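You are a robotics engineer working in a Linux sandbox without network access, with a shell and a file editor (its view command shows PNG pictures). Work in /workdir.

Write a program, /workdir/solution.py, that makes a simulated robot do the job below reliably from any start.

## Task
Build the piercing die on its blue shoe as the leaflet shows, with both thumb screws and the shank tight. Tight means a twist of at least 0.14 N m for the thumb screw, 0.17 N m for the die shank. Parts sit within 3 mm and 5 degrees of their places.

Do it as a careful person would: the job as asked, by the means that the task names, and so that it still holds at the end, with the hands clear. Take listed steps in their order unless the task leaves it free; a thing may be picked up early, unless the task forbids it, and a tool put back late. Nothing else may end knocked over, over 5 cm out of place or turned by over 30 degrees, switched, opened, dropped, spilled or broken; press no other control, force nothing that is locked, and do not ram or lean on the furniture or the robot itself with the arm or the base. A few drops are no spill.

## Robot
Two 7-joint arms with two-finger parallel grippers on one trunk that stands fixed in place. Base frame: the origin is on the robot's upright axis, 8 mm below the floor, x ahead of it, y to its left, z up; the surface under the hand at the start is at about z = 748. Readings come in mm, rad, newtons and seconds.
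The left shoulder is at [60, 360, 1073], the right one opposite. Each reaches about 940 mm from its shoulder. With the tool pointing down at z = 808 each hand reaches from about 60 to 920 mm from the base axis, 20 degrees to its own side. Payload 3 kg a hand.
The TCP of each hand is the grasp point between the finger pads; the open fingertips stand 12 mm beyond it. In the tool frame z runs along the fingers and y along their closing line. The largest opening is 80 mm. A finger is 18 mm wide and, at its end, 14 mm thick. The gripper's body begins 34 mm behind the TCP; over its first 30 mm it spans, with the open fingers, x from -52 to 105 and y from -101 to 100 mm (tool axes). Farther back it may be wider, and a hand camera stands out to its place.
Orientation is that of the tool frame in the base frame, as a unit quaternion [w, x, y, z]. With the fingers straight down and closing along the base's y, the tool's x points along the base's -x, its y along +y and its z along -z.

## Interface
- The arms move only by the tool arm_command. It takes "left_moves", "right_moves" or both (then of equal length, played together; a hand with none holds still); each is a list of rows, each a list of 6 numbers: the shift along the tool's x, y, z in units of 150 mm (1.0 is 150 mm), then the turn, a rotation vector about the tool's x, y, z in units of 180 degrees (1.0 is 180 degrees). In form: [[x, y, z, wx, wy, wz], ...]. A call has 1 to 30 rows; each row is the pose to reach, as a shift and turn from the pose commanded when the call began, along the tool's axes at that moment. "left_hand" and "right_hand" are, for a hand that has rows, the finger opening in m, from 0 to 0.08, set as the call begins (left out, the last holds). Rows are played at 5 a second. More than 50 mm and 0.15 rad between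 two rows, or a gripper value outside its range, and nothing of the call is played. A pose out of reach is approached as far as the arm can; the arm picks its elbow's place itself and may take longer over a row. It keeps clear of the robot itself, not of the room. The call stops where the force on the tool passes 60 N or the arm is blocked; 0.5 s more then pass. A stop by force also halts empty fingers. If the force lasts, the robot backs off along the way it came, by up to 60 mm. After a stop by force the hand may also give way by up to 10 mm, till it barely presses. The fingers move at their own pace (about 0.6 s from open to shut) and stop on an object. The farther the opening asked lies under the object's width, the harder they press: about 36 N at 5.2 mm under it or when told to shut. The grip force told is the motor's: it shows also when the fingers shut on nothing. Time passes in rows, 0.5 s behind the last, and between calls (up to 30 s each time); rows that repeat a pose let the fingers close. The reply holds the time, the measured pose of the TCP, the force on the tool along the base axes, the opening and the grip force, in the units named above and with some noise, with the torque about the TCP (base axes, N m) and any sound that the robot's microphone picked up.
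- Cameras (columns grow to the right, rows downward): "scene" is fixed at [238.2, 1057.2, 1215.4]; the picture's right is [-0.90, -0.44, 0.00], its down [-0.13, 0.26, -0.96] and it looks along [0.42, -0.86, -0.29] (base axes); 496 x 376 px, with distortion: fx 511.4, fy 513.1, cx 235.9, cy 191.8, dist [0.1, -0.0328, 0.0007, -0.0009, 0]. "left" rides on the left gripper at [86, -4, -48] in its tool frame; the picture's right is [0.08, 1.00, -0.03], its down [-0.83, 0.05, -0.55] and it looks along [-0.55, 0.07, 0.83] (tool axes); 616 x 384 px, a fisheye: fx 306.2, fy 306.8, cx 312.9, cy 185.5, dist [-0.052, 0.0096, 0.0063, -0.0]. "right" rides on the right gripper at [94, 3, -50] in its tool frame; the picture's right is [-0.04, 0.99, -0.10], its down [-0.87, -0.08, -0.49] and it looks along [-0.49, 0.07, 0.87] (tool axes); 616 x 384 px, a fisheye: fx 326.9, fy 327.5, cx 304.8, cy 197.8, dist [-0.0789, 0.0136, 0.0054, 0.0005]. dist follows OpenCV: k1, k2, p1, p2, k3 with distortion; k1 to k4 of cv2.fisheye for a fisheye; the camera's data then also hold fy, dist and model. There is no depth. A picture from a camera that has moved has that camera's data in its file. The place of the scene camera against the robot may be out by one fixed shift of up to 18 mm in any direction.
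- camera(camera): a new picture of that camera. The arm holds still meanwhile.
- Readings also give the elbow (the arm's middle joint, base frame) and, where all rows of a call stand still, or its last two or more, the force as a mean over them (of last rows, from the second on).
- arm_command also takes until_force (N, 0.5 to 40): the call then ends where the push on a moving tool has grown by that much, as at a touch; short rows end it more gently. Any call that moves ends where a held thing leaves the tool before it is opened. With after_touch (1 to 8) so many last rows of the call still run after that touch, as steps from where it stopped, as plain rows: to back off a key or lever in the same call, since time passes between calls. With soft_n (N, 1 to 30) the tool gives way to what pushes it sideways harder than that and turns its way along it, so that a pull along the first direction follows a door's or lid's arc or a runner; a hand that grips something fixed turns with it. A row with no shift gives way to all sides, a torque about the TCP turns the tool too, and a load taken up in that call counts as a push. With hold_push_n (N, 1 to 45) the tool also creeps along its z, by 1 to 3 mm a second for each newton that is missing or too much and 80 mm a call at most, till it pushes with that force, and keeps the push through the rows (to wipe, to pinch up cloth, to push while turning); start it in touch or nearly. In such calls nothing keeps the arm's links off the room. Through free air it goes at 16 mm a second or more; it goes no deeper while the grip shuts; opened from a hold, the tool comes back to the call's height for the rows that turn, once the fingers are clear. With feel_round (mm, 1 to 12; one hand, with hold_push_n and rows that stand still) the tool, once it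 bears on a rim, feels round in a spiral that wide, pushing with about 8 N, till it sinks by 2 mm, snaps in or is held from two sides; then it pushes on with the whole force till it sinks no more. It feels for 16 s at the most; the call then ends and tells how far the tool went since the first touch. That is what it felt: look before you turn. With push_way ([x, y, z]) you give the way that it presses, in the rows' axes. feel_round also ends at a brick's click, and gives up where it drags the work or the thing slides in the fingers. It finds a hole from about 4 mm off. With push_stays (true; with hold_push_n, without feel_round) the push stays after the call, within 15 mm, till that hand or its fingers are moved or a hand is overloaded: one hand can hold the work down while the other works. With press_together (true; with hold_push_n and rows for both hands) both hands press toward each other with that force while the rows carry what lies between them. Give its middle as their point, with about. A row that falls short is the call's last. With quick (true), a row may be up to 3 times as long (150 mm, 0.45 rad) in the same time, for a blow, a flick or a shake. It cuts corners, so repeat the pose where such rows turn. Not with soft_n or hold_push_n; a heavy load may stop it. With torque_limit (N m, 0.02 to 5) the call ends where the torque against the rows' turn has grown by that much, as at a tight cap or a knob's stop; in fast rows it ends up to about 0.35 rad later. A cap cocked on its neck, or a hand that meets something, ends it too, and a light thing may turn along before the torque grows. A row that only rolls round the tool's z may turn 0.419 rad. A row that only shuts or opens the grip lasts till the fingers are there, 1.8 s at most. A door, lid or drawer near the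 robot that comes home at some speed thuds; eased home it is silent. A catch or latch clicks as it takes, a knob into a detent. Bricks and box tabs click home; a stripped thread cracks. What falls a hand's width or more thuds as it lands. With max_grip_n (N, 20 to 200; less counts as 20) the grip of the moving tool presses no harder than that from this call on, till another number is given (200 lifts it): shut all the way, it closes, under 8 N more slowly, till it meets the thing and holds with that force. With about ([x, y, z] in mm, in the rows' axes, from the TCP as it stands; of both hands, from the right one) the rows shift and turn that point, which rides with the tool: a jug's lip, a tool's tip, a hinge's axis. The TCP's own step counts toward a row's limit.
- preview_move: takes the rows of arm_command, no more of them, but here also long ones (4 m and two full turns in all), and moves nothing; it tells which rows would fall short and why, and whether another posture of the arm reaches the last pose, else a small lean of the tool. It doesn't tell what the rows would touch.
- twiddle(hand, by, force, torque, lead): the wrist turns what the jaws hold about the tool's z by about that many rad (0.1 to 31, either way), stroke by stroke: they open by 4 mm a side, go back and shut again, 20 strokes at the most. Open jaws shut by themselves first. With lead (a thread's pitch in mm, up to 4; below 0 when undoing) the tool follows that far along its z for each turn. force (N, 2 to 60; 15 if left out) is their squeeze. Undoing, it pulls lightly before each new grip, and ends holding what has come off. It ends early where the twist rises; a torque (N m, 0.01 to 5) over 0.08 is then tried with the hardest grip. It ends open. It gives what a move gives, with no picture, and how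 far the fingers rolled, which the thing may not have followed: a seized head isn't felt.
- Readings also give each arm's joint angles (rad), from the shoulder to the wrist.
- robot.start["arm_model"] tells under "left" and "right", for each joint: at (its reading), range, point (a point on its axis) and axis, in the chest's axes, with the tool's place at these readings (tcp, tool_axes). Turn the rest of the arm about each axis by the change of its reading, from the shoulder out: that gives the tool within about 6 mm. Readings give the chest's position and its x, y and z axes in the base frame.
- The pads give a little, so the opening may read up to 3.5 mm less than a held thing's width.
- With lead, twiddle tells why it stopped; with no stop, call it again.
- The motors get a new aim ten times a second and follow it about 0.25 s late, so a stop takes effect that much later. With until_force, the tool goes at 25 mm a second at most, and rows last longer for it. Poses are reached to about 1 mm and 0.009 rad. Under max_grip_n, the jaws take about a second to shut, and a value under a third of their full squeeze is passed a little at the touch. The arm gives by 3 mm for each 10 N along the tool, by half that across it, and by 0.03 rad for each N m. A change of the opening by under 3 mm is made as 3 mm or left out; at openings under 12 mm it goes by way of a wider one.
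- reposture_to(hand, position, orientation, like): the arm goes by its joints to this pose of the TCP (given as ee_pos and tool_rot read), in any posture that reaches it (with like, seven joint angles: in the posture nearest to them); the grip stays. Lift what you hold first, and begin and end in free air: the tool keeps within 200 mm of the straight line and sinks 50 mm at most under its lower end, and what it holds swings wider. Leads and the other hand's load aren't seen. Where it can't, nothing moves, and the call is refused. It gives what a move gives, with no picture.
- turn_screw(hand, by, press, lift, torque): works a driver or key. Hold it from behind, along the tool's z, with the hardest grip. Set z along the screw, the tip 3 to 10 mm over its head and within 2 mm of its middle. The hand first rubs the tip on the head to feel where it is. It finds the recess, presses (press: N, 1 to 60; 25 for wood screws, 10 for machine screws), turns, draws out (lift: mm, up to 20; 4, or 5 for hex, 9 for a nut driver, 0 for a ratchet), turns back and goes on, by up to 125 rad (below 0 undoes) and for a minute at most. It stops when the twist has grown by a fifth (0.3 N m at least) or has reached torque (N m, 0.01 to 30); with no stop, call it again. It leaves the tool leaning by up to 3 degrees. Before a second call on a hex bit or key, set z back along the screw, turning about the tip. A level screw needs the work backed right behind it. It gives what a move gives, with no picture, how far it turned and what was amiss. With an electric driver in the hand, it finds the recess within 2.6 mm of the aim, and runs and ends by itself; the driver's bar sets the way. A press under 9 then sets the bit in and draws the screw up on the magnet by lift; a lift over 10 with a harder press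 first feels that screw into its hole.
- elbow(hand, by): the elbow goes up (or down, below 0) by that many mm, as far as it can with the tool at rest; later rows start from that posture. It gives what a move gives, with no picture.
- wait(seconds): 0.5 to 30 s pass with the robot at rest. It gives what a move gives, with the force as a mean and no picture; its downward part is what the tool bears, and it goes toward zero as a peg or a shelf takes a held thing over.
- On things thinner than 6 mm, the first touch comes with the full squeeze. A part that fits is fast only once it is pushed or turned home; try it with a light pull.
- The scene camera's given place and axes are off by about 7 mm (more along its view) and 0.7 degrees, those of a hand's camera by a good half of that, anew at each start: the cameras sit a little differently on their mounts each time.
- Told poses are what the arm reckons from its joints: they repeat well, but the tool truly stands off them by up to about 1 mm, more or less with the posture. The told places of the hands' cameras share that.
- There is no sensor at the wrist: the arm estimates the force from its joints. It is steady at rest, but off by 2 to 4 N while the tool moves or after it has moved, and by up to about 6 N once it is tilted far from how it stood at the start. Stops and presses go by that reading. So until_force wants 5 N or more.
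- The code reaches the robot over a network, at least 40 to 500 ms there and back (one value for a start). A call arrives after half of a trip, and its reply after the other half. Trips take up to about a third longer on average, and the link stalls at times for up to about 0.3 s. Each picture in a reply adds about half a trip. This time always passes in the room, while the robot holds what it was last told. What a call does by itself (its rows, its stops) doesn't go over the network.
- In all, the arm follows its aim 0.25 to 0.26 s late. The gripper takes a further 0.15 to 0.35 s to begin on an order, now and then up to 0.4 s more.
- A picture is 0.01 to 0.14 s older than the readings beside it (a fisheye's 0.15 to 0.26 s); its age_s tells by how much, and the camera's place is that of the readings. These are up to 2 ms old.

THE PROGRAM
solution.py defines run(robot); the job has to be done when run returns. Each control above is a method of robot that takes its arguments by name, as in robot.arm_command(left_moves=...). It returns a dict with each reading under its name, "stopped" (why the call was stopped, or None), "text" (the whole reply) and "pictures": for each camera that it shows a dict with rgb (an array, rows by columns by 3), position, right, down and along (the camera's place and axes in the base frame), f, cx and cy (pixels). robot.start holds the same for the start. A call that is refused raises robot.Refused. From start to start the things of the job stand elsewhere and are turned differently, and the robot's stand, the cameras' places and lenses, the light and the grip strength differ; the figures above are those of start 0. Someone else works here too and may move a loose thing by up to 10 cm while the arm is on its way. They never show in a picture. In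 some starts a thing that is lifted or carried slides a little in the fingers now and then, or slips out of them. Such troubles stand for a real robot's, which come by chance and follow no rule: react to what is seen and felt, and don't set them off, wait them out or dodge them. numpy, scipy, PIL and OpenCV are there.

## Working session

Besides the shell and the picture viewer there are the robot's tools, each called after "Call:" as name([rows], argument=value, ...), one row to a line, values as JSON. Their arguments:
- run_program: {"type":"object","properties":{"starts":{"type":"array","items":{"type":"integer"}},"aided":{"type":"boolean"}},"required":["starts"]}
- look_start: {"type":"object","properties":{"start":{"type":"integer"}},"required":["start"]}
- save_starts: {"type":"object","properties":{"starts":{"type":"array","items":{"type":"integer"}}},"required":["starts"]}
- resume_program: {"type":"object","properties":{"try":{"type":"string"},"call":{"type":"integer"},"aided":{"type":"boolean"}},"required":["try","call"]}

Start 0 reads:
time: 0.0
left_ee_pos: [640.7, 235.3, 1046.7]
left_tool_rot: [0.0, 0.0, 1.0, 0.0]
left_contact_force: [0.0, 0.0, 0.0]
left_moment: [0.0, 0.0, 0.0]
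left_finger_gap: 79.9
left_gripper_force: 0.1
left_joint angles: [0.12, 0.161, 0.096, 1.929, -0.017, 1.054, 0.223]
left_elbow: [188.8, 335.8, 1371.7]
right_ee_pos: [595.1, -252.9, 1042.8]
right_tool_rot: [0.0, 0.0, 1.0, 0.0]
right_contact_force: [0.0, 0.0, 0.0]
right_moment: [0.0, 0.0, 0.0]
right_finger_gap: 79.9
right_gripper_force: 0.1
right_joint angles: [0.117, 0.023, 0.082, 2.117, -0.003, 1.004, 0.199]
right_elbow: [148.0, -343.1, 1387.1]
chest position: [-0.1, -0.0, 1072.9]
chest axes: [[1.0, 0.0002, 0.0], [-0.0002, 1.0, 0.0], [0.0, 0.0, 1.0]]
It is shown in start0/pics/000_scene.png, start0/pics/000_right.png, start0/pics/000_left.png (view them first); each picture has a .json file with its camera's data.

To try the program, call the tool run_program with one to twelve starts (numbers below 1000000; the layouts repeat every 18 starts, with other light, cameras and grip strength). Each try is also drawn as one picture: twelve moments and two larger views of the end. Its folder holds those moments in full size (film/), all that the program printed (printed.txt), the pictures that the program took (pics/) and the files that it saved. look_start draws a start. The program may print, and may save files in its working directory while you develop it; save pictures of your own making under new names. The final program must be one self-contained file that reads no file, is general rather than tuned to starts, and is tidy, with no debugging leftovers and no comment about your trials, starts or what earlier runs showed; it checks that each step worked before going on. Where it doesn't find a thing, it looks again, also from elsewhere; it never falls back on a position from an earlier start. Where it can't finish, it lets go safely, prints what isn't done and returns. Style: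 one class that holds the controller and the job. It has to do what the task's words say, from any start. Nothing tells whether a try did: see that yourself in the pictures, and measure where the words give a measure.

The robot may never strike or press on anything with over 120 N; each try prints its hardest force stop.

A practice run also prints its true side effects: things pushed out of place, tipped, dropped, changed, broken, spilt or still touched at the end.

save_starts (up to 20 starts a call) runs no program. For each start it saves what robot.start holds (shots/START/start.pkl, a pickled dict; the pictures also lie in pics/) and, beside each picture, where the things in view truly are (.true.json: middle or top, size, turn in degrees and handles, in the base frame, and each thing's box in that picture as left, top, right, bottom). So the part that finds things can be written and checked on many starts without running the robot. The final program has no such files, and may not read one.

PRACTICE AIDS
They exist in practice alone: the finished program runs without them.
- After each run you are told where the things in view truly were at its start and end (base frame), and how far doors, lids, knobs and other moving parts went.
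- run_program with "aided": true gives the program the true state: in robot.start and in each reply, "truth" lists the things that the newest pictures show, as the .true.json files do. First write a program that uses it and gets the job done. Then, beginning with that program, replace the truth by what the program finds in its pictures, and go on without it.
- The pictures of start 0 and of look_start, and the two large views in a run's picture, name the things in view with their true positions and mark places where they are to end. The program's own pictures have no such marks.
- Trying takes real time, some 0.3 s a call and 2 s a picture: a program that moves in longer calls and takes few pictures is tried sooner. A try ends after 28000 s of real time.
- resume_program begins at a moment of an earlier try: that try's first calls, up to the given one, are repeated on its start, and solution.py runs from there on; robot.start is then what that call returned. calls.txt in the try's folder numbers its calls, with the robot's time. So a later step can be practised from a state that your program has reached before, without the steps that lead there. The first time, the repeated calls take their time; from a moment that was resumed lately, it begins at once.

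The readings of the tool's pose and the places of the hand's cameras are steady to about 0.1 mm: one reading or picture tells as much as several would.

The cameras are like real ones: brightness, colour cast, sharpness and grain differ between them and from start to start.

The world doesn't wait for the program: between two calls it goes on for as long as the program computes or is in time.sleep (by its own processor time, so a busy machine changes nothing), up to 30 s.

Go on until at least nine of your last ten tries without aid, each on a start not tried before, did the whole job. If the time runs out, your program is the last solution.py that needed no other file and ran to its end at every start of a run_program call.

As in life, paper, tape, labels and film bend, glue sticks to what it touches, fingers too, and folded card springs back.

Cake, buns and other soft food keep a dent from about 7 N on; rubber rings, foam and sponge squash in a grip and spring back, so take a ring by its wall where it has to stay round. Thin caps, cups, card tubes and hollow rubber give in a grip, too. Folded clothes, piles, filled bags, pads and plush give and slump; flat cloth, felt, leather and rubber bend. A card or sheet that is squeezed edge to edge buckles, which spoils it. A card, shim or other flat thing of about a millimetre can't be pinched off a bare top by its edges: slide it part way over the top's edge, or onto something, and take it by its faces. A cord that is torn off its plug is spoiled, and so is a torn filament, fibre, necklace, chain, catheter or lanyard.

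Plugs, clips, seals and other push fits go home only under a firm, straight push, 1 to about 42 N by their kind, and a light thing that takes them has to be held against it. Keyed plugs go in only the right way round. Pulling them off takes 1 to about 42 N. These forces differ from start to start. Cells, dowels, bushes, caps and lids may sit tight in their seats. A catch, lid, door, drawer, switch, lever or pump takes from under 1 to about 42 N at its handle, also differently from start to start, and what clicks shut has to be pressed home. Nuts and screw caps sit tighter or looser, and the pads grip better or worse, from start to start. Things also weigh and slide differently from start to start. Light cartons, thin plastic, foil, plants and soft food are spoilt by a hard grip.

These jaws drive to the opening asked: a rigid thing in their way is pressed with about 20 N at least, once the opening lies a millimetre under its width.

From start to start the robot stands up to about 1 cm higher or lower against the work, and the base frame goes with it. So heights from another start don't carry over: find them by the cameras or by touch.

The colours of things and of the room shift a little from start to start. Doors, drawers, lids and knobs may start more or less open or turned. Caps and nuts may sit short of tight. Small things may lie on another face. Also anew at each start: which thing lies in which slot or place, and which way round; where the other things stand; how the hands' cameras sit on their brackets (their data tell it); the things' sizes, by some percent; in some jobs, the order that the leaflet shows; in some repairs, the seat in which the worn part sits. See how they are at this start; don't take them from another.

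```bash
cd /workdir; ls -laR . | head -50; cat start0/pics/*.json; nproc; free -g; python3 -c "import cv2, scipy, numpy; print(cv2.__version__, scipy.__version__, numpy.__version__)"
```

```text
.:
total 16
drwxr-xr-x  4 agent agent 4096 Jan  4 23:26 .
drwxr-xr-x 22 root  root  4096 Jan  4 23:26 ..
drwxr-xr-x  2 agent agent 4096 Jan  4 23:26 pics
drwxr-xr-x  3 agent agent 4096 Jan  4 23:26 start0

./pics:
total 8
drwxr-xr-x 2 agent agent 4096 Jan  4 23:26 .
drwxr-xr-x 4 agent agent 4096 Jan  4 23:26 ..

./start0:
total 12
drwxr-xr-x 3 agent agent 4096 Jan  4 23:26 .
drwxr-xr-x 4 agent agent 4096 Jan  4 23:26 ..
drwxr-xr-x 2 agent agent 4096 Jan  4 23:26 pics

./start0/pics:
total 1012
drwxr-xr-x 2 agent agent   4096 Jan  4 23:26 .
drwxr-xr-x 3 agent agent   4096 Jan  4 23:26 ..
-rw-r--r-- 1 agent agent    268 Jan  1  1970 000_left.json
-rw-r--r-- 1 agent agent 357200 Jan  1  1970 000_left.png
-rw-r--r-- 1 agent agent    271 Jan  1  1970 000_right.json
-rw-r--r-- 1 agent agent 375099 Jan  1  1970 000_right.png
-rw-r--r-- 1 agent agent    273 Jan  1  1970 000_scene.json
-rw-r--r-- 1 agent agent 275370 Jan  1  1970 000_scene.png
{"position": [555.2, 231.3, 1093.9], "right": [-0.0759, 0.9967, 0.031], "down": [0.8321, 0.0463, 0.5527], "along": [0.5494, 0.0677, -0.8328], "f": 306.2, "cx": 312.9, "cy": 185.5, "fy": 306.8, "dist": [-0.052, 0.0096, 0.0063, -0.0], "model": "fisheye", "age_s": 0.165}{"position": [501.8, -249.0, 1092.6], "right": [0.0355, 0.994, 0.1034], "down": [0.8699, -0.0817, 0.4865], "along": [0.492, 0.0727, -0.8675], "f": 326.9, "cx": 304.8, "cy": 197.8, "fy": 327.5, "dist": [-0.0789, 0.0136, 0.0054, 0.0005], "model": "fisheye", "age_s": 0.192}{"position": [238.2, 1057.2, 1215.4], "right": [-0.897, -0.4421, 0.0], "down": [-0.1287, 0.2611, -0.9567], "along": [0.4229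, -0.8581, -0.2911], "f": 511.4, "cx": 235.9, "cy": 191.8, "fy": 513.1, "dist": [0.1, -0.0328, 0.0007, -0.0009, 0], "model": "radial", "age_s": 0.069}2
               total        used        free      shared  buff/cache   available
Mem:               3           0           3           0           0           3
Swap:              0           0           0
4.12.0 1.16.1 2.3.5
```

View /workdir/start0/pics/000_scene.png

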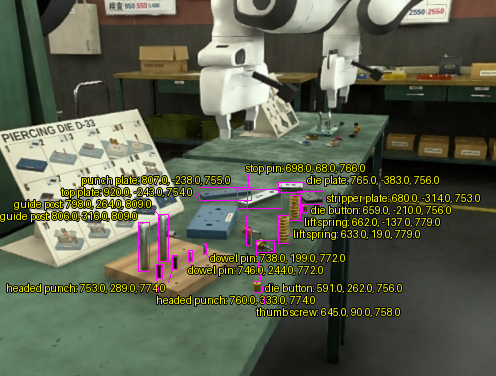

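View /workdir/start0/pics/000_right.png

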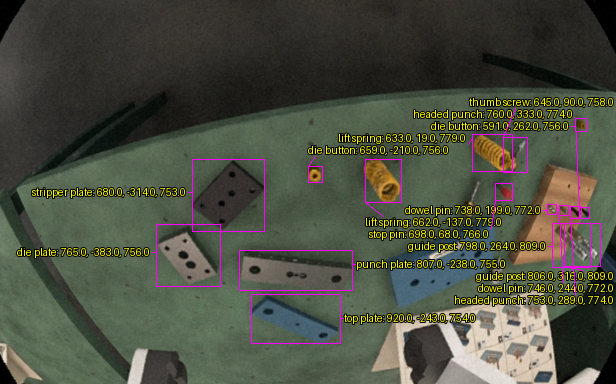

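View /workdir/start0/pics/000_left.png

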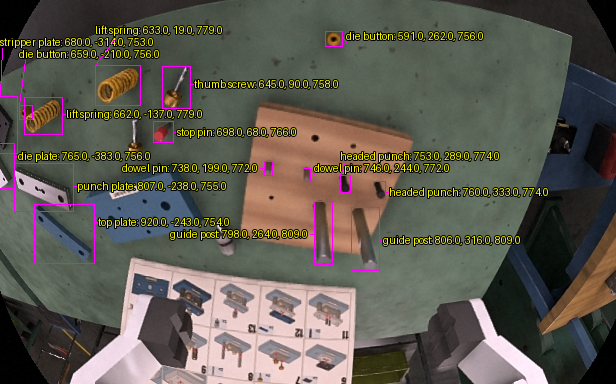

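Call:
save_starts(starts=[0,1,2,3,4,5,6,7,8,9,10,11,12,13,14,15,16,17])

```text
shots/0: start.pkl, pics/000_scene.true.json, pics/000_right.true.json, pics/000_left.true.json
shots/1: start.pkl, pics/000_scene.true.json, pics/000_right.true.json, pics/000_left.true.json
shots/2: start.pkl, pics/000_scene.true.json, pics/000_right.true.json, pics/000_left.true.json
shots/3: start.pkl, pics/000_scene.true.json, pics/000_right.true.json, pics/000_left.true.json
shots/4: start.pkl, pics/000_scene.true.json, pics/000_right.true.json, pics/000_left.true.json
shots/5: start.pkl, pics/000_scene.true.json, pics/000_right.true.json, pics/000_left.true.json
shots/6: start.pkl, pics/000_scene.true.json, pics/000_right.true.json, pics/000_left.true.json
shots/7: start.pkl, pics/000_scene.true.json, pics/000_right.true.json, pics/000_left.true.json
shots/8: start.pkl, pics/000_scene.true.json, pics/000_right.true.json, pics/000_left.true.json
shots/9: start.pkl, pics/000_scene.true.json, pics/000_right.true.json, pics/000_left.true.json
shots/10: start.pkl, pics/000_scene.true.json, pics/000_right.true.json, pics/000_left.true.json
shots/11: start.pkl, pics/000_scene.true.json, pics/000_right.true.json, pics/000_left.true.json
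shots/12: start.pkl, pics/000_scene.true.json, pics/000_right.true.json, pics/000_left.true.json
shots/13: start.pkl, pics/000_scene.true.json, pics/000_right.true.json, pics/000_left.true.json
shots/14: start.pkl, pics/000_scene.true.json, pics/000_right.true.json, pics/000_left.true.json
shots/15: start.pkl, pics/000_scene.true.json, pics/000_right.true.json, pics/000_left.true.json
shots/16: start.pkl, pics/000_scene.true.json, pics/000_right.true.json, pics/000_left.true.json
shots/17: start.pkl, pics/000_scene.true.json, pics/000_right.true.json, pics/000_left.true.json
```

Call:
look_start(start=1)

```text
time: 0.0
left_ee_pos: [677.5, 30.2, 1030.2]
left_tool_rot: [0.0, -0.001, 1.0, 0.0]
left_contact_force: [0.0, 0.0, 0.0]
left_moment: [0.0, 0.0, 0.0]
left_finger_gap: 80.0
left_gripper_force: 0.1
left_joint angles: [0.469, 0.51, 0.028, 1.456, -0.014, 1.176, 0.501]
left_elbow: [261.0, 256.0, 1308.9]
right_ee_pos: [391.9, -335.2, 1042.2]
right_tool_rot: [0.0, 0.0, 1.0, 0.0]
right_contact_force: [0.0, 0.0, 0.0]
right_moment: [0.0, 0.0, 0.0]
right_finger_gap: 80.0
right_gripper_force: 0.0
right_joint angles: [0.016, -0.658, 0.058, 2.761, 0.04, 1.038, 0.04]
right_elbow: [-68.0, -357.1, 1372.9]
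chest position: [0.1, 0.0, 1073.0]
chest axes: [[1.0, 0.0, 0.0], [0.0, 1.0, 0.0], [0.0, 0.0, 1.0]]
pictures: runs/002_start1/pics/000_scene.png, runs/002_start1/pics/000_right.png, runs/002_start1/pics/000_left.png
```

```bash
cd /workdir; ls shots/0 shots/0/pics; cat shots/0/pics/*.true.json; python3 -c "
import pickle
d=pickle.load(open('shots/0/start.pkl','rb'))
for k,v in d.items():
    if k!='pictures': print(k,':',v)
for k,v in d['pictures'].items(): print(k,{a:(b if a!='rgb' else b.shape) for a,b in v.items()})
"
```

```text
shots/0:
pics
start.pkl

shots/0/pics:
000_left.json
000_left.png
000_left.true.json
000_right.json
000_right.png
000_right.true.json
000_scene.json
000_scene.png
000_scene.true.json
{"time_s": 0.0, "things": [{"name": "dowel pin", "centre": [738.0, 199.0, 772.0], "size": [8.0, 8.0, 40.0], "yaw": -171.0, "tilt": 0, "foot_top_z": [752.0, 791.0], "box": [264, 161, 272, 175]}, {"name": "guide post", "centre": [806.0, 316.0, 809.0], "size": [15.0, 15.0, 114.0], "yaw": 147.0, "tilt": 0, "foot_top_z": [752.0, 866.0], "box": [351, 207, 379, 270]}, {"name": "dowel pin", "centre": [746.0, 244.0, 772.0], "size": [8.0, 8.0, 40.0], "yaw": -152.0, "tilt": 0, "foot_top_z": [752.0, 791.0], "box": [303, 168, 310, 181]}, {"name": "guide post", "centre": [798.0, 264.0, 809.0], "size": [15.0, 15.0, 114.0], "yaw": -67.0, "tilt": 0, "foot_top_z": [752.0, 866.0], "box": [314, 201, 332, 264]}, {"name": "die plate", "centre": [765.0, -383.0, 756.0], "size": [77.0, 50.0, 15.0], "yaw": 19.0, "tilt": 0, "foot_top_z": [748.0, 763.0], "box": [-18, 143, 14, 188]}, {"name": "die button", "centre": [591.0, 262.0, 756.0], "size": [14.0, 14.0, 15.0], "yaw": 75.0, "tilt": 0, "foot_top_z": [748.0, 763.0], "box": [325, 31, 342, 46]}, {"name": "die button", "centre": [659.0, -210.0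, 756.0], "size": [14.0, 14.0, 15.0], "yaw": 114.0, "tilt": 0, "foot_top_z": [748.0, 763.0], "box": [19, 105, 32, 119]}, {"name": "stripper plate", "centre": [680.0, -314.0, 753.0], "size": [77.0, 50.0, 11.0], "yaw": -49.0, "tilt": 0, "foot_top_z": [748.0, 759.0], "box": [-13, 96, 17, 153]}, {"name": "lift spring", "centre": [662.0, -137.0, 779.0], "size": [26.0, 26.0, 62.0], "yaw": 36.0, "tilt": 0, "foot_top_z": [748.0, 810.0], "box": [24, 97, 62, 134]}, {"name": "lift spring", "centre": [633.0, 19.0, 779.0], "size": [26.0, 26.0, 62.0], "yaw": 92.0, "tilt": 0, "foot_top_z": [748.0, 810.0], "box": [95, 65, 140, 105]}, {"name": "punch plate", "centre": [807.0, -238.0, 755.0], "size": [150.0, 42.0, 14.0], "yaw": -106.0, "tilt": 0, "foot_top_z": [748.0, 761.0], "box": [14, 163, 73, 211]}, {"name": "headed punch", "centre": [753.0, 289.0, 774.0], "size": [11.0, 11.0, 44.0], "yaw": -10.0, "tilt": 0, "foot_top_z": [752.0, 796.0], "box": [340, 175, 350, 192]}, {"name": "headed punch", "centre": [760.0, 333.0, 774.0], "size": [11.0, 11.0, 44.0], "yaw": -140.0, "tilt": 0, "foot_top_z": [752.0, 796.0], "box": [373, 181, 385, 199]}, {"name": "top plate", "centre": [920.0, -243.0, 754.0], "size": [150.0, 42.0, 12.0], "yaw": -133.0, "tilt": 0, "foot_top_z": [748.0, 759.0], "box": [34, 204, 94, 263]}, {"name": "stop pin", "centre": [698.0, 68.0, 766.0], "size": [14.0, 14.0, 37.0], "yaw": -39.0, "tilt": 0, "foot_top_z": [748.0, 785.0], "box": [153, 121, 173, 142]}, {"name": "thumb screw", "centre": [645.0, 90.0, 758.0], "size": [21.0, 21.0, 48.0], "yaw": 150.0, "tilt": 90, "foot_top_z": [748.0, 769.0], "box": [162, 66, 190, 108]}]}{"time_s": 0.0, "things": [{"name": "dowel pin", "centre": [738.0, 199.0, 772.0], "size": [8.0, 8.0, 40.0], "yaw": -171.0, "tilt": 0, "foot_top_z": [752.0, 791.0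], "box": [547, 204, 556, 214]}, {"name": "guide post", "centre": [806.0, 316.0, 809.0], "size": [15.0, 15.0, 114.0], "yaw": 147.0, "tilt": 0, "foot_top_z": [752.0, 866.0], "box": [564, 223, 600, 266]}, {"name": "dowel pin", "centre": [746.0, 244.0, 772.0], "size": [8.0, 8.0, 40.0], "yaw": -152.0, "tilt": 0, "foot_top_z": [752.0, 791.0], "box": [559, 205, 568, 215]}, {"name": "guide post", "centre": [798.0, 264.0, 809.0], "size": [15.0, 15.0, 114.0], "yaw": -67.0, "tilt": 0, "foot_top_z": [752.0, 866.0], "box": [552, 223, 590, 267]}, {"name": "die plate", "centre": [765.0, -383.0, 756.0], "size": [77.0, 50.0, 15.0], "yaw": 19.0, "tilt": 0, "foot_top_z": [748.0, 763.0], "box": [156, 224, 220, 286]}, {"name": "die button", "centre": [591.0, 262.0, 756.0], "size": [14.0, 14.0, 15.0], "yaw": 75.0, "tilt": 0, "foot_top_z": [748.0, 763.0], "box": [575, 118, 586, 131]}, {"name": "die button", "centre": [659.0, -210.0, 756.0], "size": [14.0, 14.0, 15.0], "yaw": 114.0, "tilt": 0, "foot_top_z": [748.0, 763.0], "box": [308, 166, 322, 182]}, {"name": "stripper plate", "centre": [680.0, -314.0, 753.0], "size": [77.0, 50.0, 11.0], "yaw": -49.0, "tilt": 0, "foot_top_z": [748.0, 759.0], "box": [192, 159, 264, 231]}, {"name": "lift spring", "centre": [662.0, -137.0, 779.0], "size": [26.0, 26.0, 62.0], "yaw": 36.0, "tilt": 0, "foot_top_z": [748.0, 810.0], "box": [365, 159, 401, 202]}, {"name": "lift spring", "centre": [633.0, 19.0, 779.0], "size": [26.0, 26.0, 62.0], "yaw": 92.0, "tilt": 0, "foot_top_z": [748.0, 810.0], "box": [472, 134, 512, 171]}, {"name": "punch plate", "centre": [807.0, -238.0, 755.0], "size": [150.0, 42.0, 14.0], "yaw": -106.0, "tilt": 0, "foot_top_z": [748.0, 761.0], "box": [239, 250, 352, 290]}, {"name": "headed punch", "centre": [753.0, 289.0, 774.0], "size": [11.0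, 11.0, 44.0], "yaw": -10.0, "tilt": 0, "foot_top_z": [752.0, 796.0], "box": [570, 206, 581, 218]}, {"name": "headed punch", "centre": [760.0, 333.0, 774.0], "size": [11.0, 11.0, 44.0], "yaw": -140.0, "tilt": 0, "foot_top_z": [752.0, 796.0], "box": [579, 207, 589, 218]}, {"name": "top plate", "centre": [920.0, -243.0, 754.0], "size": [150.0, 42.0, 12.0], "yaw": -133.0, "tilt": 0, "foot_top_z": [748.0, 759.0], "box": [251, 294, 340, 343]}, {"name": "stop pin", "centre": [698.0, 68.0, 766.0], "size": [14.0, 14.0, 37.0], "yaw": -39.0, "tilt": 0, "foot_top_z": [748.0, 785.0], "box": [495, 183, 512, 200]}, {"name": "thumb screw", "centre": [645.0, 90.0, 758.0], "size": [21.0, 21.0, 48.0], "yaw": 150.0, "tilt": 90, "foot_top_z": [748.0, 769.0], "box": [503, 137, 527, 172]}]}{"time_s": 0.0, "things": [{"name": "dowel pin", "centre": [738.0, 199.0, 772.0], "size": [8.0, 8.0, 40.0], "yaw": -171.0, "tilt": 0, "foot_top_z": [752.0, 791.0], "box": [203, 243, 206, 254]}, {"name": "guide post", "centre": [806.0, 316.0, 809.0], "size": [15.0, 15.0, 114.0], "yaw": 147.0, "tilt": 0, "foot_top_z": [752.0, 866.0], "box": [138, 222, 149, 271]}, {"name": "dowel pin", "centre": [746.0, 244.0, 772.0], "size": [8.0, 8.0, 40.0], "yaw": -152.0, "tilt": 0, "foot_top_z": [752.0, 791.0], "box": [188, 250, 192, 261]}, {"name": "guide post", "centre": [798.0, 264.0, 809.0], "size": [15.0, 15.0, 114.0], "yaw": -67.0, "tilt": 0, "foot_top_z": [752.0, 866.0], "box": [158, 214, 168, 261]}, {"name": "die plate", "centre": [765.0, -383.0, 756.0], "size": [77.0, 50.0, 15.0], "yaw": 19.0, "tilt": 0, "foot_top_z": [748.0, 763.0], "box": [278, 182, 303, 192]}, {"name": "die button", "centre": [591.0, 262.0, 756.0], "size": [14.0, 14.0, 15.0], "yaw": 75.0, "tilt": 0, "foot_top_z": [748.0, 763.0], "box": [253, 281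, 261, 292]}, {"name": "die button", "centre": [659.0, -210.0, 756.0], "size": [14.0, 14.0, 15.0], "yaw": 114.0, "tilt": 0, "foot_top_z": [748.0, 763.0], "box": [302, 204, 307, 212]}, {"name": "stripper plate", "centre": [680.0, -314.0, 753.0], "size": [77.0, 50.0, 11.0], "yaw": -49.0, "tilt": 0, "foot_top_z": [748.0, 759.0], "box": [297, 191, 323, 204]}, {"name": "lift spring", "centre": [662.0, -137.0, 779.0], "size": [26.0, 26.0, 62.0], "yaw": 36.0, "tilt": 0, "foot_top_z": [748.0, 810.0], "box": [289, 195, 300, 220]}, {"name": "lift spring", "centre": [633.0, 19.0, 779.0], "size": [26.0, 26.0, 62.0], "yaw": 92.0, "tilt": 0, "foot_top_z": [748.0, 810.0], "box": [278, 215, 289, 243]}, {"name": "punch plate", "centre": [807.0, -238.0, 755.0], "size": [150.0, 42.0, 14.0], "yaw": -106.0, "tilt": 0, "foot_top_z": [748.0, 761.0], "box": [237, 189, 281, 208]}, {"name": "headed punch", "centre": [753.0, 289.0, 774.0], "size": [11.0, 11.0, 44.0], "yaw": -10.0, "tilt": 0, "foot_top_z": [752.0, 796.0], "box": [172, 255, 177, 269]}, {"name": "headed punch", "centre": [760.0, 333.0, 774.0], "size": [11.0, 11.0, 44.0], "yaw": -140.0, "tilt": 0, "foot_top_z": [752.0, 796.0], "box": [156, 264, 162, 278]}, {"name": "top plate", "centre": [920.0, -243.0, 754.0], "size": [150.0, 42.0, 12.0], "yaw": -133.0, "tilt": 0, "foot_top_z": [748.0, 759.0], "box": [199, 187, 251, 200]}, {"name": "stop pin", "centre": [698.0, 68.0, 766.0], "size": [14.0, 14.0, 37.0], "yaw": -39.0, "tilt": 0, "foot_top_z": [748.0, 785.0], "box": [246, 228, 251, 245]}, {"name": "thumb screw", "centre": [645.0, 90.0, 758.0], "size": [21.0, 21.0, 48.0], "yaw": 150.0, "tilt": 90, "foot_top_z": [748.0, 769.0], "box": [256, 240, 274, 252]}]}stopped : None
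text : time: 0.0
left_ee_pos: [640.7, 235.3, 1046.7]
left_tool_rot: [0.0, 0.0, 1.0, 0.0]
left_contact_force: [0.0, 0.0, 0.0]
left_moment: [0.0, 0.0, 0.0]
left_finger_gap: 79.9
left_gripper_force: 0.1
left_joint angles: [0.12, 0.161, 0.096, 1.929, -0.017, 1.054, 0.223]
left_elbow: [188.8, 335.8, 1371.7]
right_ee_pos: [595.1, -252.9, 1042.8]
right_tool_rot: [0.0, 0.0, 1.0, 0.0]
right_contact_force: [0.0, 0.0, 0.0]
right_moment: [0.0, 0.0, 0.0]
right_finger_gap: 79.9
right_gripper_force: 0.1
right_joint angles: [0.117, 0.023, 0.082, 2.117, -0.003, 1.004, 0.199]
right_elbow: [148.0, -343.1, 1387.1]
chest position: [-0.1, -0.0, 1072.9]
chest axes: [[1.0, 0.0002, 0.0], [-0.0002, 1.0, 0.0], [0.0, 0.0, 1.0]]
time : 0.0
left_ee_pos : [640.7, 235.3, 1046.7]
left_tool_rot : [0.0, 0.0, 1.0, 0.0]
left_contact_force : [0.0, 0.0, 0.0]
left_moment : [0.0, 0.0, 0.0]
left_finger_gap : 79.9
left_gripper_force : 0.1
left_joint angles : [0.12, 0.161, 0.096, 1.929, -0.017, 1.054, 0.223]
left_elbow : [188.8, 335.8, 1371.7]
right_ee_pos : [595.1, -252.9, 1042.8]
right_tool_rot : [0.0, 0.0, 1.0, 0.0]
right_contact_force : [0.0, 0.0, 0.0]
right_moment : [0.0, 0.0, 0.0]
right_finger_gap : 79.9
right_gripper_force : 0.1
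right_joint angles : [0.117, 0.023, 0.082, 2.117, -0.003, 1.004, 0.199]
right_elbow : [148.0, -343.1, 1387.1]
chest position : [-0.1, -0.0, 1072.9]
chest axes : [[1.0, 0.0002, 0.0], [-0.0002, 1.0, 0.0], [0.0, 0.0, 1.0]]
arm_model : {'left': {'at': [0.1206, 0.15987, 0.09529, 1.92929, -0.01745, 1.05366, 0.22375], 'range': [[-2.86234, 2.86234], [-1.72788, 1.72788], [-2.86234, 2.86234], [0.10472, 3.03687], [-2.86234, 2.86234], [-0.57596, 3.12414], [-3.64774, 2.07694]], 'point': [[60.0, 360.0, 0.0], [60.0, 360.0, 0.0], [109.9, 354.0, 312.0], [189.5, 336.4, 298.9], [555.0, 254.9, 180.6], [555.0, 254.9, 180.6], [640.8, 235.4, 73.6]], 'axis': [[0.0, 0.0, -1.0], [0.1203, 0.9927, 0.0], [-0.158, 0.0191, -0.9873], [0.213, 0.9769, -0.0152], [-0.8475, 0.1925, 0.4947], [0.2215, 0.9752, -0.0001], [0.0004, 0.0, 1.0]], 'slides': [False, False, False, False, False, False, False], 'tcp': [640.7, 235.4, -26.4], 'tool_axes': [[-1.0, -0.0004, 0.0004], [-0.0004, 1.0, 0.0], [-0.0004, 0.0, -1.0]]}, 'right': {'at': [0.11694, 0.02251, 0.08116, 2.11674, -0.00262, 1.00269, 0.19932], 'range': [[-2.86234, 2.86234], [-1.72788, 1.72788], [-2.86234, 2.86234], [0.10472, 3.03687], [-2.86234, 2.86234], [-0.57596, 3.12414], [-3.64774, 2.07694]], 'point': [[60.0, -360.0, 0.0], [60.0, -360.0, 0.0], [67.1, -359.2, 315.9], [147.9, -342.9, 314.1], [508.7, -270.2, 176.9], [508.7, -270.2, 176.9], [595.0, -252.8, 69.9]], 'axis': [[0.0, 0.0, 1.0], [-0.1167, 0.9932, 0.0], [0.0224, 0.0026, 0.9997], [-0.1968, 0.9804, 0.0018], [0.8261, 0.1669, -0.5382], [-0.1982, 0.9802, -0.0004], [-0.0002, -0.0005, -1.0]], 'slides': [False, False, False, False, False, False, False], 'tcp': [594.9, -252.9, -30.1], 'tool_axes': [[-1.0, -0.0003, 0.0002], [-0.0003, 1.0, -0.0005], [-0.0002, -0.0005, -1.0]]}}
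scene {'position': array([ 238.2, 1057.2, 1215.4]), 'right': array([-0.897 , -0.4421,  0.    ]), 'down': array([-0.1287,  0.2611, -0.9567]), 'along': array([ 0.4229, -0.8581, -0.2911]), 'f': 511.4, 'cx': 235.9, 'cy': 191.8, 'fy': 513.1, 'dist': array([ 0.1   , -0.0328,  0.0007, -0.0009,  0.    ]), 'model': 'radial', 'age_s': 0.069, 'rgb': (376, 496, 3)}
right {'position': array([ 501.8, -249. , 1092.6]), 'right': array([0.0355, 0.994 , 0.1034]), 'down': array([ 0.8699, -0.0817,  0.4865]), 'along': array([ 0.492 ,  0.0727, -0.8675]), 'f': 326.9, 'cx': 304.8, 'cy': 197.8, 'fy': 327.5, 'dist': array([-0.0789,  0.0136,  0.0054,  0.0005]), 'model': 'fisheye', 'age_s': 0.192, 'rgb': (384, 616, 3)}
left {'position': array([ 555.2,  231.3, 1093.9]), 'right': array([-0.0759,  0.9967,  0.031 ]), 'down': array([0.8321, 0.0463, 0.5527]), 'along': array([ 0.5494,  0.0677, -0.8328]), 'f': 306.2, 'cx': 312.9, 'cy': 185.5, 'fy': 306.8, 'dist': array([-0.052 ,  0.0096,  0.0063, -0.    ]), 'model': 'fisheye', 'age_s': 0.165, 'rgb': (384, 616, 3)}
```

View /workdir/runs/002_start1/pics/000_left.png

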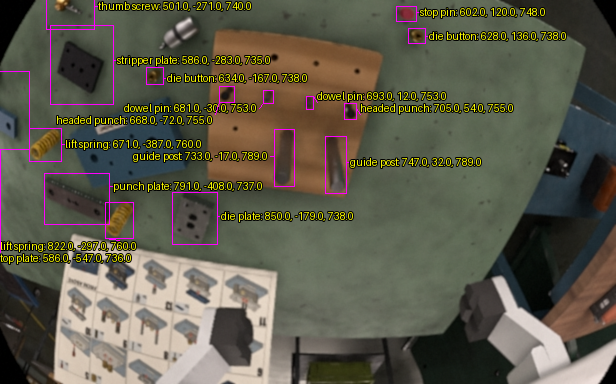

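View /workdir/runs/002_start1/pics/000_scene.png

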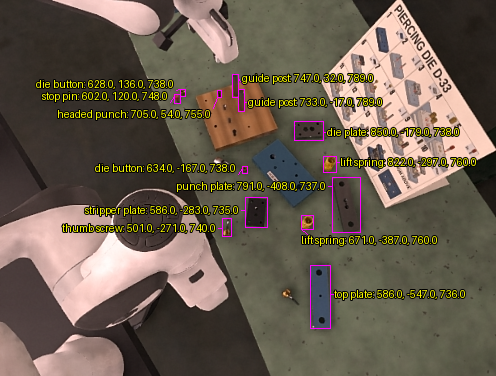

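```bash
cd /workdir; mkdir -p tmp; cat > tmp/mont.py <<'E'
import pickle, numpy as np, cv2
from PIL import Image
for cam in ['scene','left','right']:
    for k in range(2):
        ims=[]
        for s in range(9*k,9*k+9):
            d=pickle.load(open(f'shots/{s}/start.pkl','rb'))
            im=d['pictures'][cam]['rgb'].copy()
            if k==0 or True:
                p=d['pictures'][cam]
                if cam!='x': print(s,cam,im.shape,p['position'],p['along'],p['f'],p['model'],p['dist'])
            im=cv2.resize(im,(616,384) if cam!='scene' else (496,376))
            cv2.putText(im,str(s),(5,25),0,1,(255,255,0),2)
            ims.append(im)
        Image.fromarray(np.vstack([np.hstack(ims[i*3:i*3+3]) for i in range(3)])).save(f'tmp/m_{cam}{k}.png')
E
python3 tmp/mont.py
```

```text
0 scene (376, 496, 3) [ 238.2 1057.2 1215.4] [ 0.4229 -0.8581 -0.2911] 511.4 radial [ 0.1    -0.0328  0.0007 -0.0009  0.    ]
1 scene (376, 496, 3) [ 428.3 -467.9 1707. ] [ 0.189   0.2518 -0.9492] 377.5 radial [ 0.0569 -0.014   0.0003 -0.0011  0.    ]
2 scene (376, 496, 3) [ 485.2  136.3 1738.4] [ 0.1924 -0.0431 -0.9804] 445.3 radial [ 0.0695 -0.0125  0.0006 -0.0005  0.    ]
3 scene (376, 496, 3) [  78.4 -590.3 1484.5] [ 0.5398  0.4781 -0.6929] 436.7 radial [ 0.0706 -0.0273  0.0009  0.0005  0.    ]
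4 scene (376, 496, 3) [ 696.1 1042.3 1567.7] [ 0.0745 -0.8184 -0.5698] 506.3 radial [ 0.0971 -0.0198  0.0006 -0.0008  0.    ]
5 scene (376, 496, 3) [ 609.6  742.9 1367.1] [ 0.1777 -0.7665 -0.6171] 371.5 radial [ 0.1    -0.0436 -0.     -0.0001  0.    ]
6 scene (376, 496, 3) [ 477.9  183.9 1793.8] [ 0.1775  0.0046 -0.9841] 451.8 radial [ 0.0527 -0.0053 -0.0004  0.0001  0.    ]
7 scene (376, 496, 3) [ 208.8 -899.1 2232.3] [ 0.2658  0.5008 -0.8237] 511.4 radial [ 0.0487 -0.0221 -0.0006  0.0008  0.    ]
8 scene (376, 496, 3) [ 336.  1043.5 1518.1] [ 0.3398 -0.7526 -0.5641] 516.5 radial [ 0.0481 -0.013  -0.0003  0.0012  0.    ]
9 scene (376, 496, 3) [ 667.4 -836.5 1369.3] [-0.0504  0.7992 -0.599 ] 397.4 radial [ 0.0602 -0.0248  0.0005  0.0007  0.    ]
10 scene (376, 496, 3) [ 570.3  117.4 1734.9] [ 0.1749 -0.2162 -0.9606] 363.1 radial [ 0.0865 -0.0185  0.0011 -0.0011  0.    ]
11 scene (376, 496, 3) [ 298.3 -651.6 1423. ] [ 0.3722  0.6659 -0.6466] 380.4 radial [ 0.046   0.0053 -0.0002 -0.0033  0.    ]
12 scene (376, 496, 3) [ -74.  -869.9 1689.9] [ 0.5106  0.5034 -0.6971] 511.4 radial [ 0.0722 -0.0219 -0.001   0.0018  0.    ]
13 scene (376, 496, 3) [ 553.9  517.6 1465.3] [ 0.1289 -0.6952 -0.7072] 463.8 radial [ 0.0802 -0.023  -0.0008 -0.001   0.    ]
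14 scene (376, 496, 3) [ 504.8   64.  1719.9] [ 0.2046 -0.125  -0.9708] 391.9 radial [ 0.0484 -0.0121 -0.0006  0.0006  0.    ]
15 scene (376, 496, 3) [ 410.   767.1 1391.8] [ 0.3398 -0.7096 -0.6173] 487.4 radial [ 0.0758 -0.0159 -0.0006  0.0016  0.    ]
16 scene (376, 496, 3) [ 367.2 -619.8 1353.3] [ 0.3397  0.7563 -0.5592] 470.5 radial [ 0.0991 -0.0156  0.0018 -0.0014  0.    ]
17 scene (376, 496, 3) [ 639.7  611.7 1567.2] [ 0.1091 -0.6152 -0.7808] 447.5 radial [ 0.1     0.0013 -0.      0.0008  0.    ]
0 left (384, 616, 3) [ 555.2  231.3 1093.9] [ 0.5494  0.0677 -0.8328] 306.2 fisheye [-0.052   0.0096  0.0063 -0.    ]
1 left (384, 616, 3) [ 584.    27.5 1078.8] [ 0.5853 -0.0479 -0.8093] 322.0 fisheye [-0.0697  0.0113  0.0063 -0.0001]
2 left (384, 616, 3) [ 379.2  281.8 1084.2] [ 0.5749  0.0455 -0.817 ] 318.3 fisheye [-0.0798  0.0012  0.0086  0.0002]
3 left (384, 616, 3) [ 487.9  230.2 1108. ] [ 0.5324 -0.0263 -0.8461] 328.0 fisheye [-0.0797  0.0177  0.0062  0.    ]
4 left (384, 616, 3) [ 456.4  331.5 1120.9] [ 0.5746 -0.0164 -0.8183] 330.4 fisheye [-0.0716  0.0044  0.009  -0.0008]
5 left (384, 616, 3) [ 381.5  266.2 1136.5] [ 0.5352  0.0313 -0.8441] 294.6 fisheye [-0.0411  0.0086  0.0105  0.0005]
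6 left (384, 616, 3) [ 347.8  350.  1068.7] [ 0.5434 -0.0693 -0.8367] 350.8 fisheye [-1.132e-01 -2.220e-02  6.900e-03  1.000e-04]
7 left (384, 616, 3) [ 508.4  267.  1021.2] [ 0.5468  0.0487 -0.8359] 321.9 fisheye [-0.0789  0.0043  0.0096  0.0004]
8 left (384, 616, 3) [ 430.   294.6 1081.3] [ 0.5077 -0.0665 -0.859 ] 311.7 fisheye [-0.0746  0.0021  0.0124  0.0003]
9 left (384, 616, 3) [ 366.6  285.6 1076.5] [ 0.5731 -0.0084 -0.8195] 322.4 fisheye [-0.0793  0.0174  0.0082  0.001 ]
10 left (384, 616, 3) [ 488.5  208.  1062.3] [ 0.5869  0.0029 -0.8096] 332.2 fisheye [-0.0724 -0.0007  0.0087  0.0001]
11 left (384, 616, 3) [ 448.5  405.8 1124.4] [ 0.5111  0.0049 -0.8595] 299.7 fisheye [-0.0456  0.0061  0.0063 -0.0003]
12 left (384, 616, 3) [ 499.3  253.  1089.7] [ 0.5591 -0.0499 -0.8275] 320.7 fisheye [-0.1043 -0.0058  0.0123  0.    ]
13 left (384, 616, 3) [ 443.1  142.4 1131.4] [ 0.6286 -0.0496 -0.7762] 314.9 fisheye [-0.1015  0.0079  0.0067 -0.0009]
14 left (384, 616, 3) [ 461.4  256.1 1087.8] [ 0.5471 -0.0223 -0.8368] 310.4 fisheye [-0.0667  0.0053  0.0061  0.0006]
15 left (384, 616, 3) [ 380.8  321.4 1048.6] [ 0.5856 -0.0404 -0.8096] 320.9 fisheye [-0.0811 -0.0047  0.0087 -0.0002]
16 left (384, 616, 3) [ 382.8  357.  1122. ] [ 0.5095 -0.019  -0.8602] 303.7 fisheye [-0.0676  0.0048  0.0083  0.0008]
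17 left (384, 616, 3) [ 376.7  329.9 1076.4] [ 0.4992  0.0394 -0.8656] 320.2 fisheye [-0.0773 -0.0145  0.0111  0.0006]
0 right (384, 616, 3) [ 501.8 -249.  1092.6] [ 0.492   0.0727 -0.8675] 326.9 fisheye [-0.0789  0.0136  0.0054  0.0005]
1 right (384, 616, 3) [ 305.2 -334.  1088.3] [ 0.5639  0.0486 -0.8245] 308.4 fisheye [-0.0788 -0.0039  0.0126 -0.0001]
2 right (384, 616, 3) [ 487.7 -139.2 1048.7] [ 0.5328  0.0177 -0.846 ] 328.5 fisheye [-0.097  -0.0101  0.0056  0.0007]
3 right (384, 616, 3) [ 397.4 -260.1 1113.4] [ 0.5865  0.0029 -0.8099] 337.4 fisheye [-0.0926  0.007   0.0105  0.0003]
4 right (384, 616, 3) [ 521.7 -145.5 1051.3] [ 0.5238 -0.038  -0.851 ] 326.0 fisheye [-0.0852  0.0118  0.0128  0.0003]
5 right (384, 616, 3) [ 399.  -173.9 1036.6] [ 0.6172 -0.0084 -0.7867] 326.2 fisheye [-0.053  -0.0049  0.0103  0.0001]
6 right (384, 616, 3) [ 578.4 -112.7 1079.7] [ 0.5596  0.0243 -0.8284] 316.5 fisheye [-0.0609  0.0133  0.0076  0.0002]
7 right (384, 616, 3) [ 560.3 -194.8 1025.3] [ 0.5995 -0.0134 -0.8003] 325.3 fisheye [-0.0736 -0.0004  0.0081  0.0004]
8 right (384, 616, 3) [ 470.6 -189.7 1081.7] [ 0.5921 -0.042  -0.8048] 323.0 fisheye [-0.0997 -0.0028  0.0065  0.0005]
9 right (384, 616, 3) [ 467.1 -127.4 1074.2] [ 0.6028  0.0027 -0.7979] 309.1 fisheye [-0.0914  0.0113  0.006   0.0002]
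10 right (384, 616, 3) [ 452.8 -236.3 1131.1] [ 0.5052  0.0079 -0.863 ] 305.7 fisheye [-0.0552  0.0115  0.0063  0.0001]
11 right (384, 616, 3) [ 315.3  -51.1 1132.8] [ 0.6176 -0.0264 -0.7861] 320.0 fisheye [-0.0716 -0.0028  0.0105  0.0001]
12 right (384, 616, 3) [ 539.6 -284.8 1055.7] [ 0.4963 -0.0196 -0.868 ] 342.4 fisheye [-0.1067  0.0168  0.0072  0.0011]
13 right (384, 616, 3) [ 499.4 -357.9 1083.1] [ 0.5846 -0.0621 -0.809 ] 297.2 fisheye [-0.0276  0.0037  0.005   0.0007]
14 right (384, 616, 3) [ 474.7 -227.5 1048.2] [ 0.5422 -0.0272 -0.8398] 326.5 fisheye [-0.0687 -0.006   0.0064 -0.0006]
15 right (384, 616, 3) [ 318.7  -64.5 1100.1] [ 0.538  -0.0579 -0.841 ] 324.9 fisheye [-0.0639  0.0091  0.0074  0.0008]
16 right (384, 616, 3) [ 552.5  -44.1 1117.5] [ 0.6011  0.0203 -0.7989] 316.3 fisheye [-0.066  -0.0042  0.0093 -0.0009]
17 right (384, 616, 3) [ 448.4 -116.9 1074. ] [ 0.5677  0.0016 -0.8232] 345.9 fisheye [-1.109e-01  1.100e-03  3.300e-03  1.000e-04]
```

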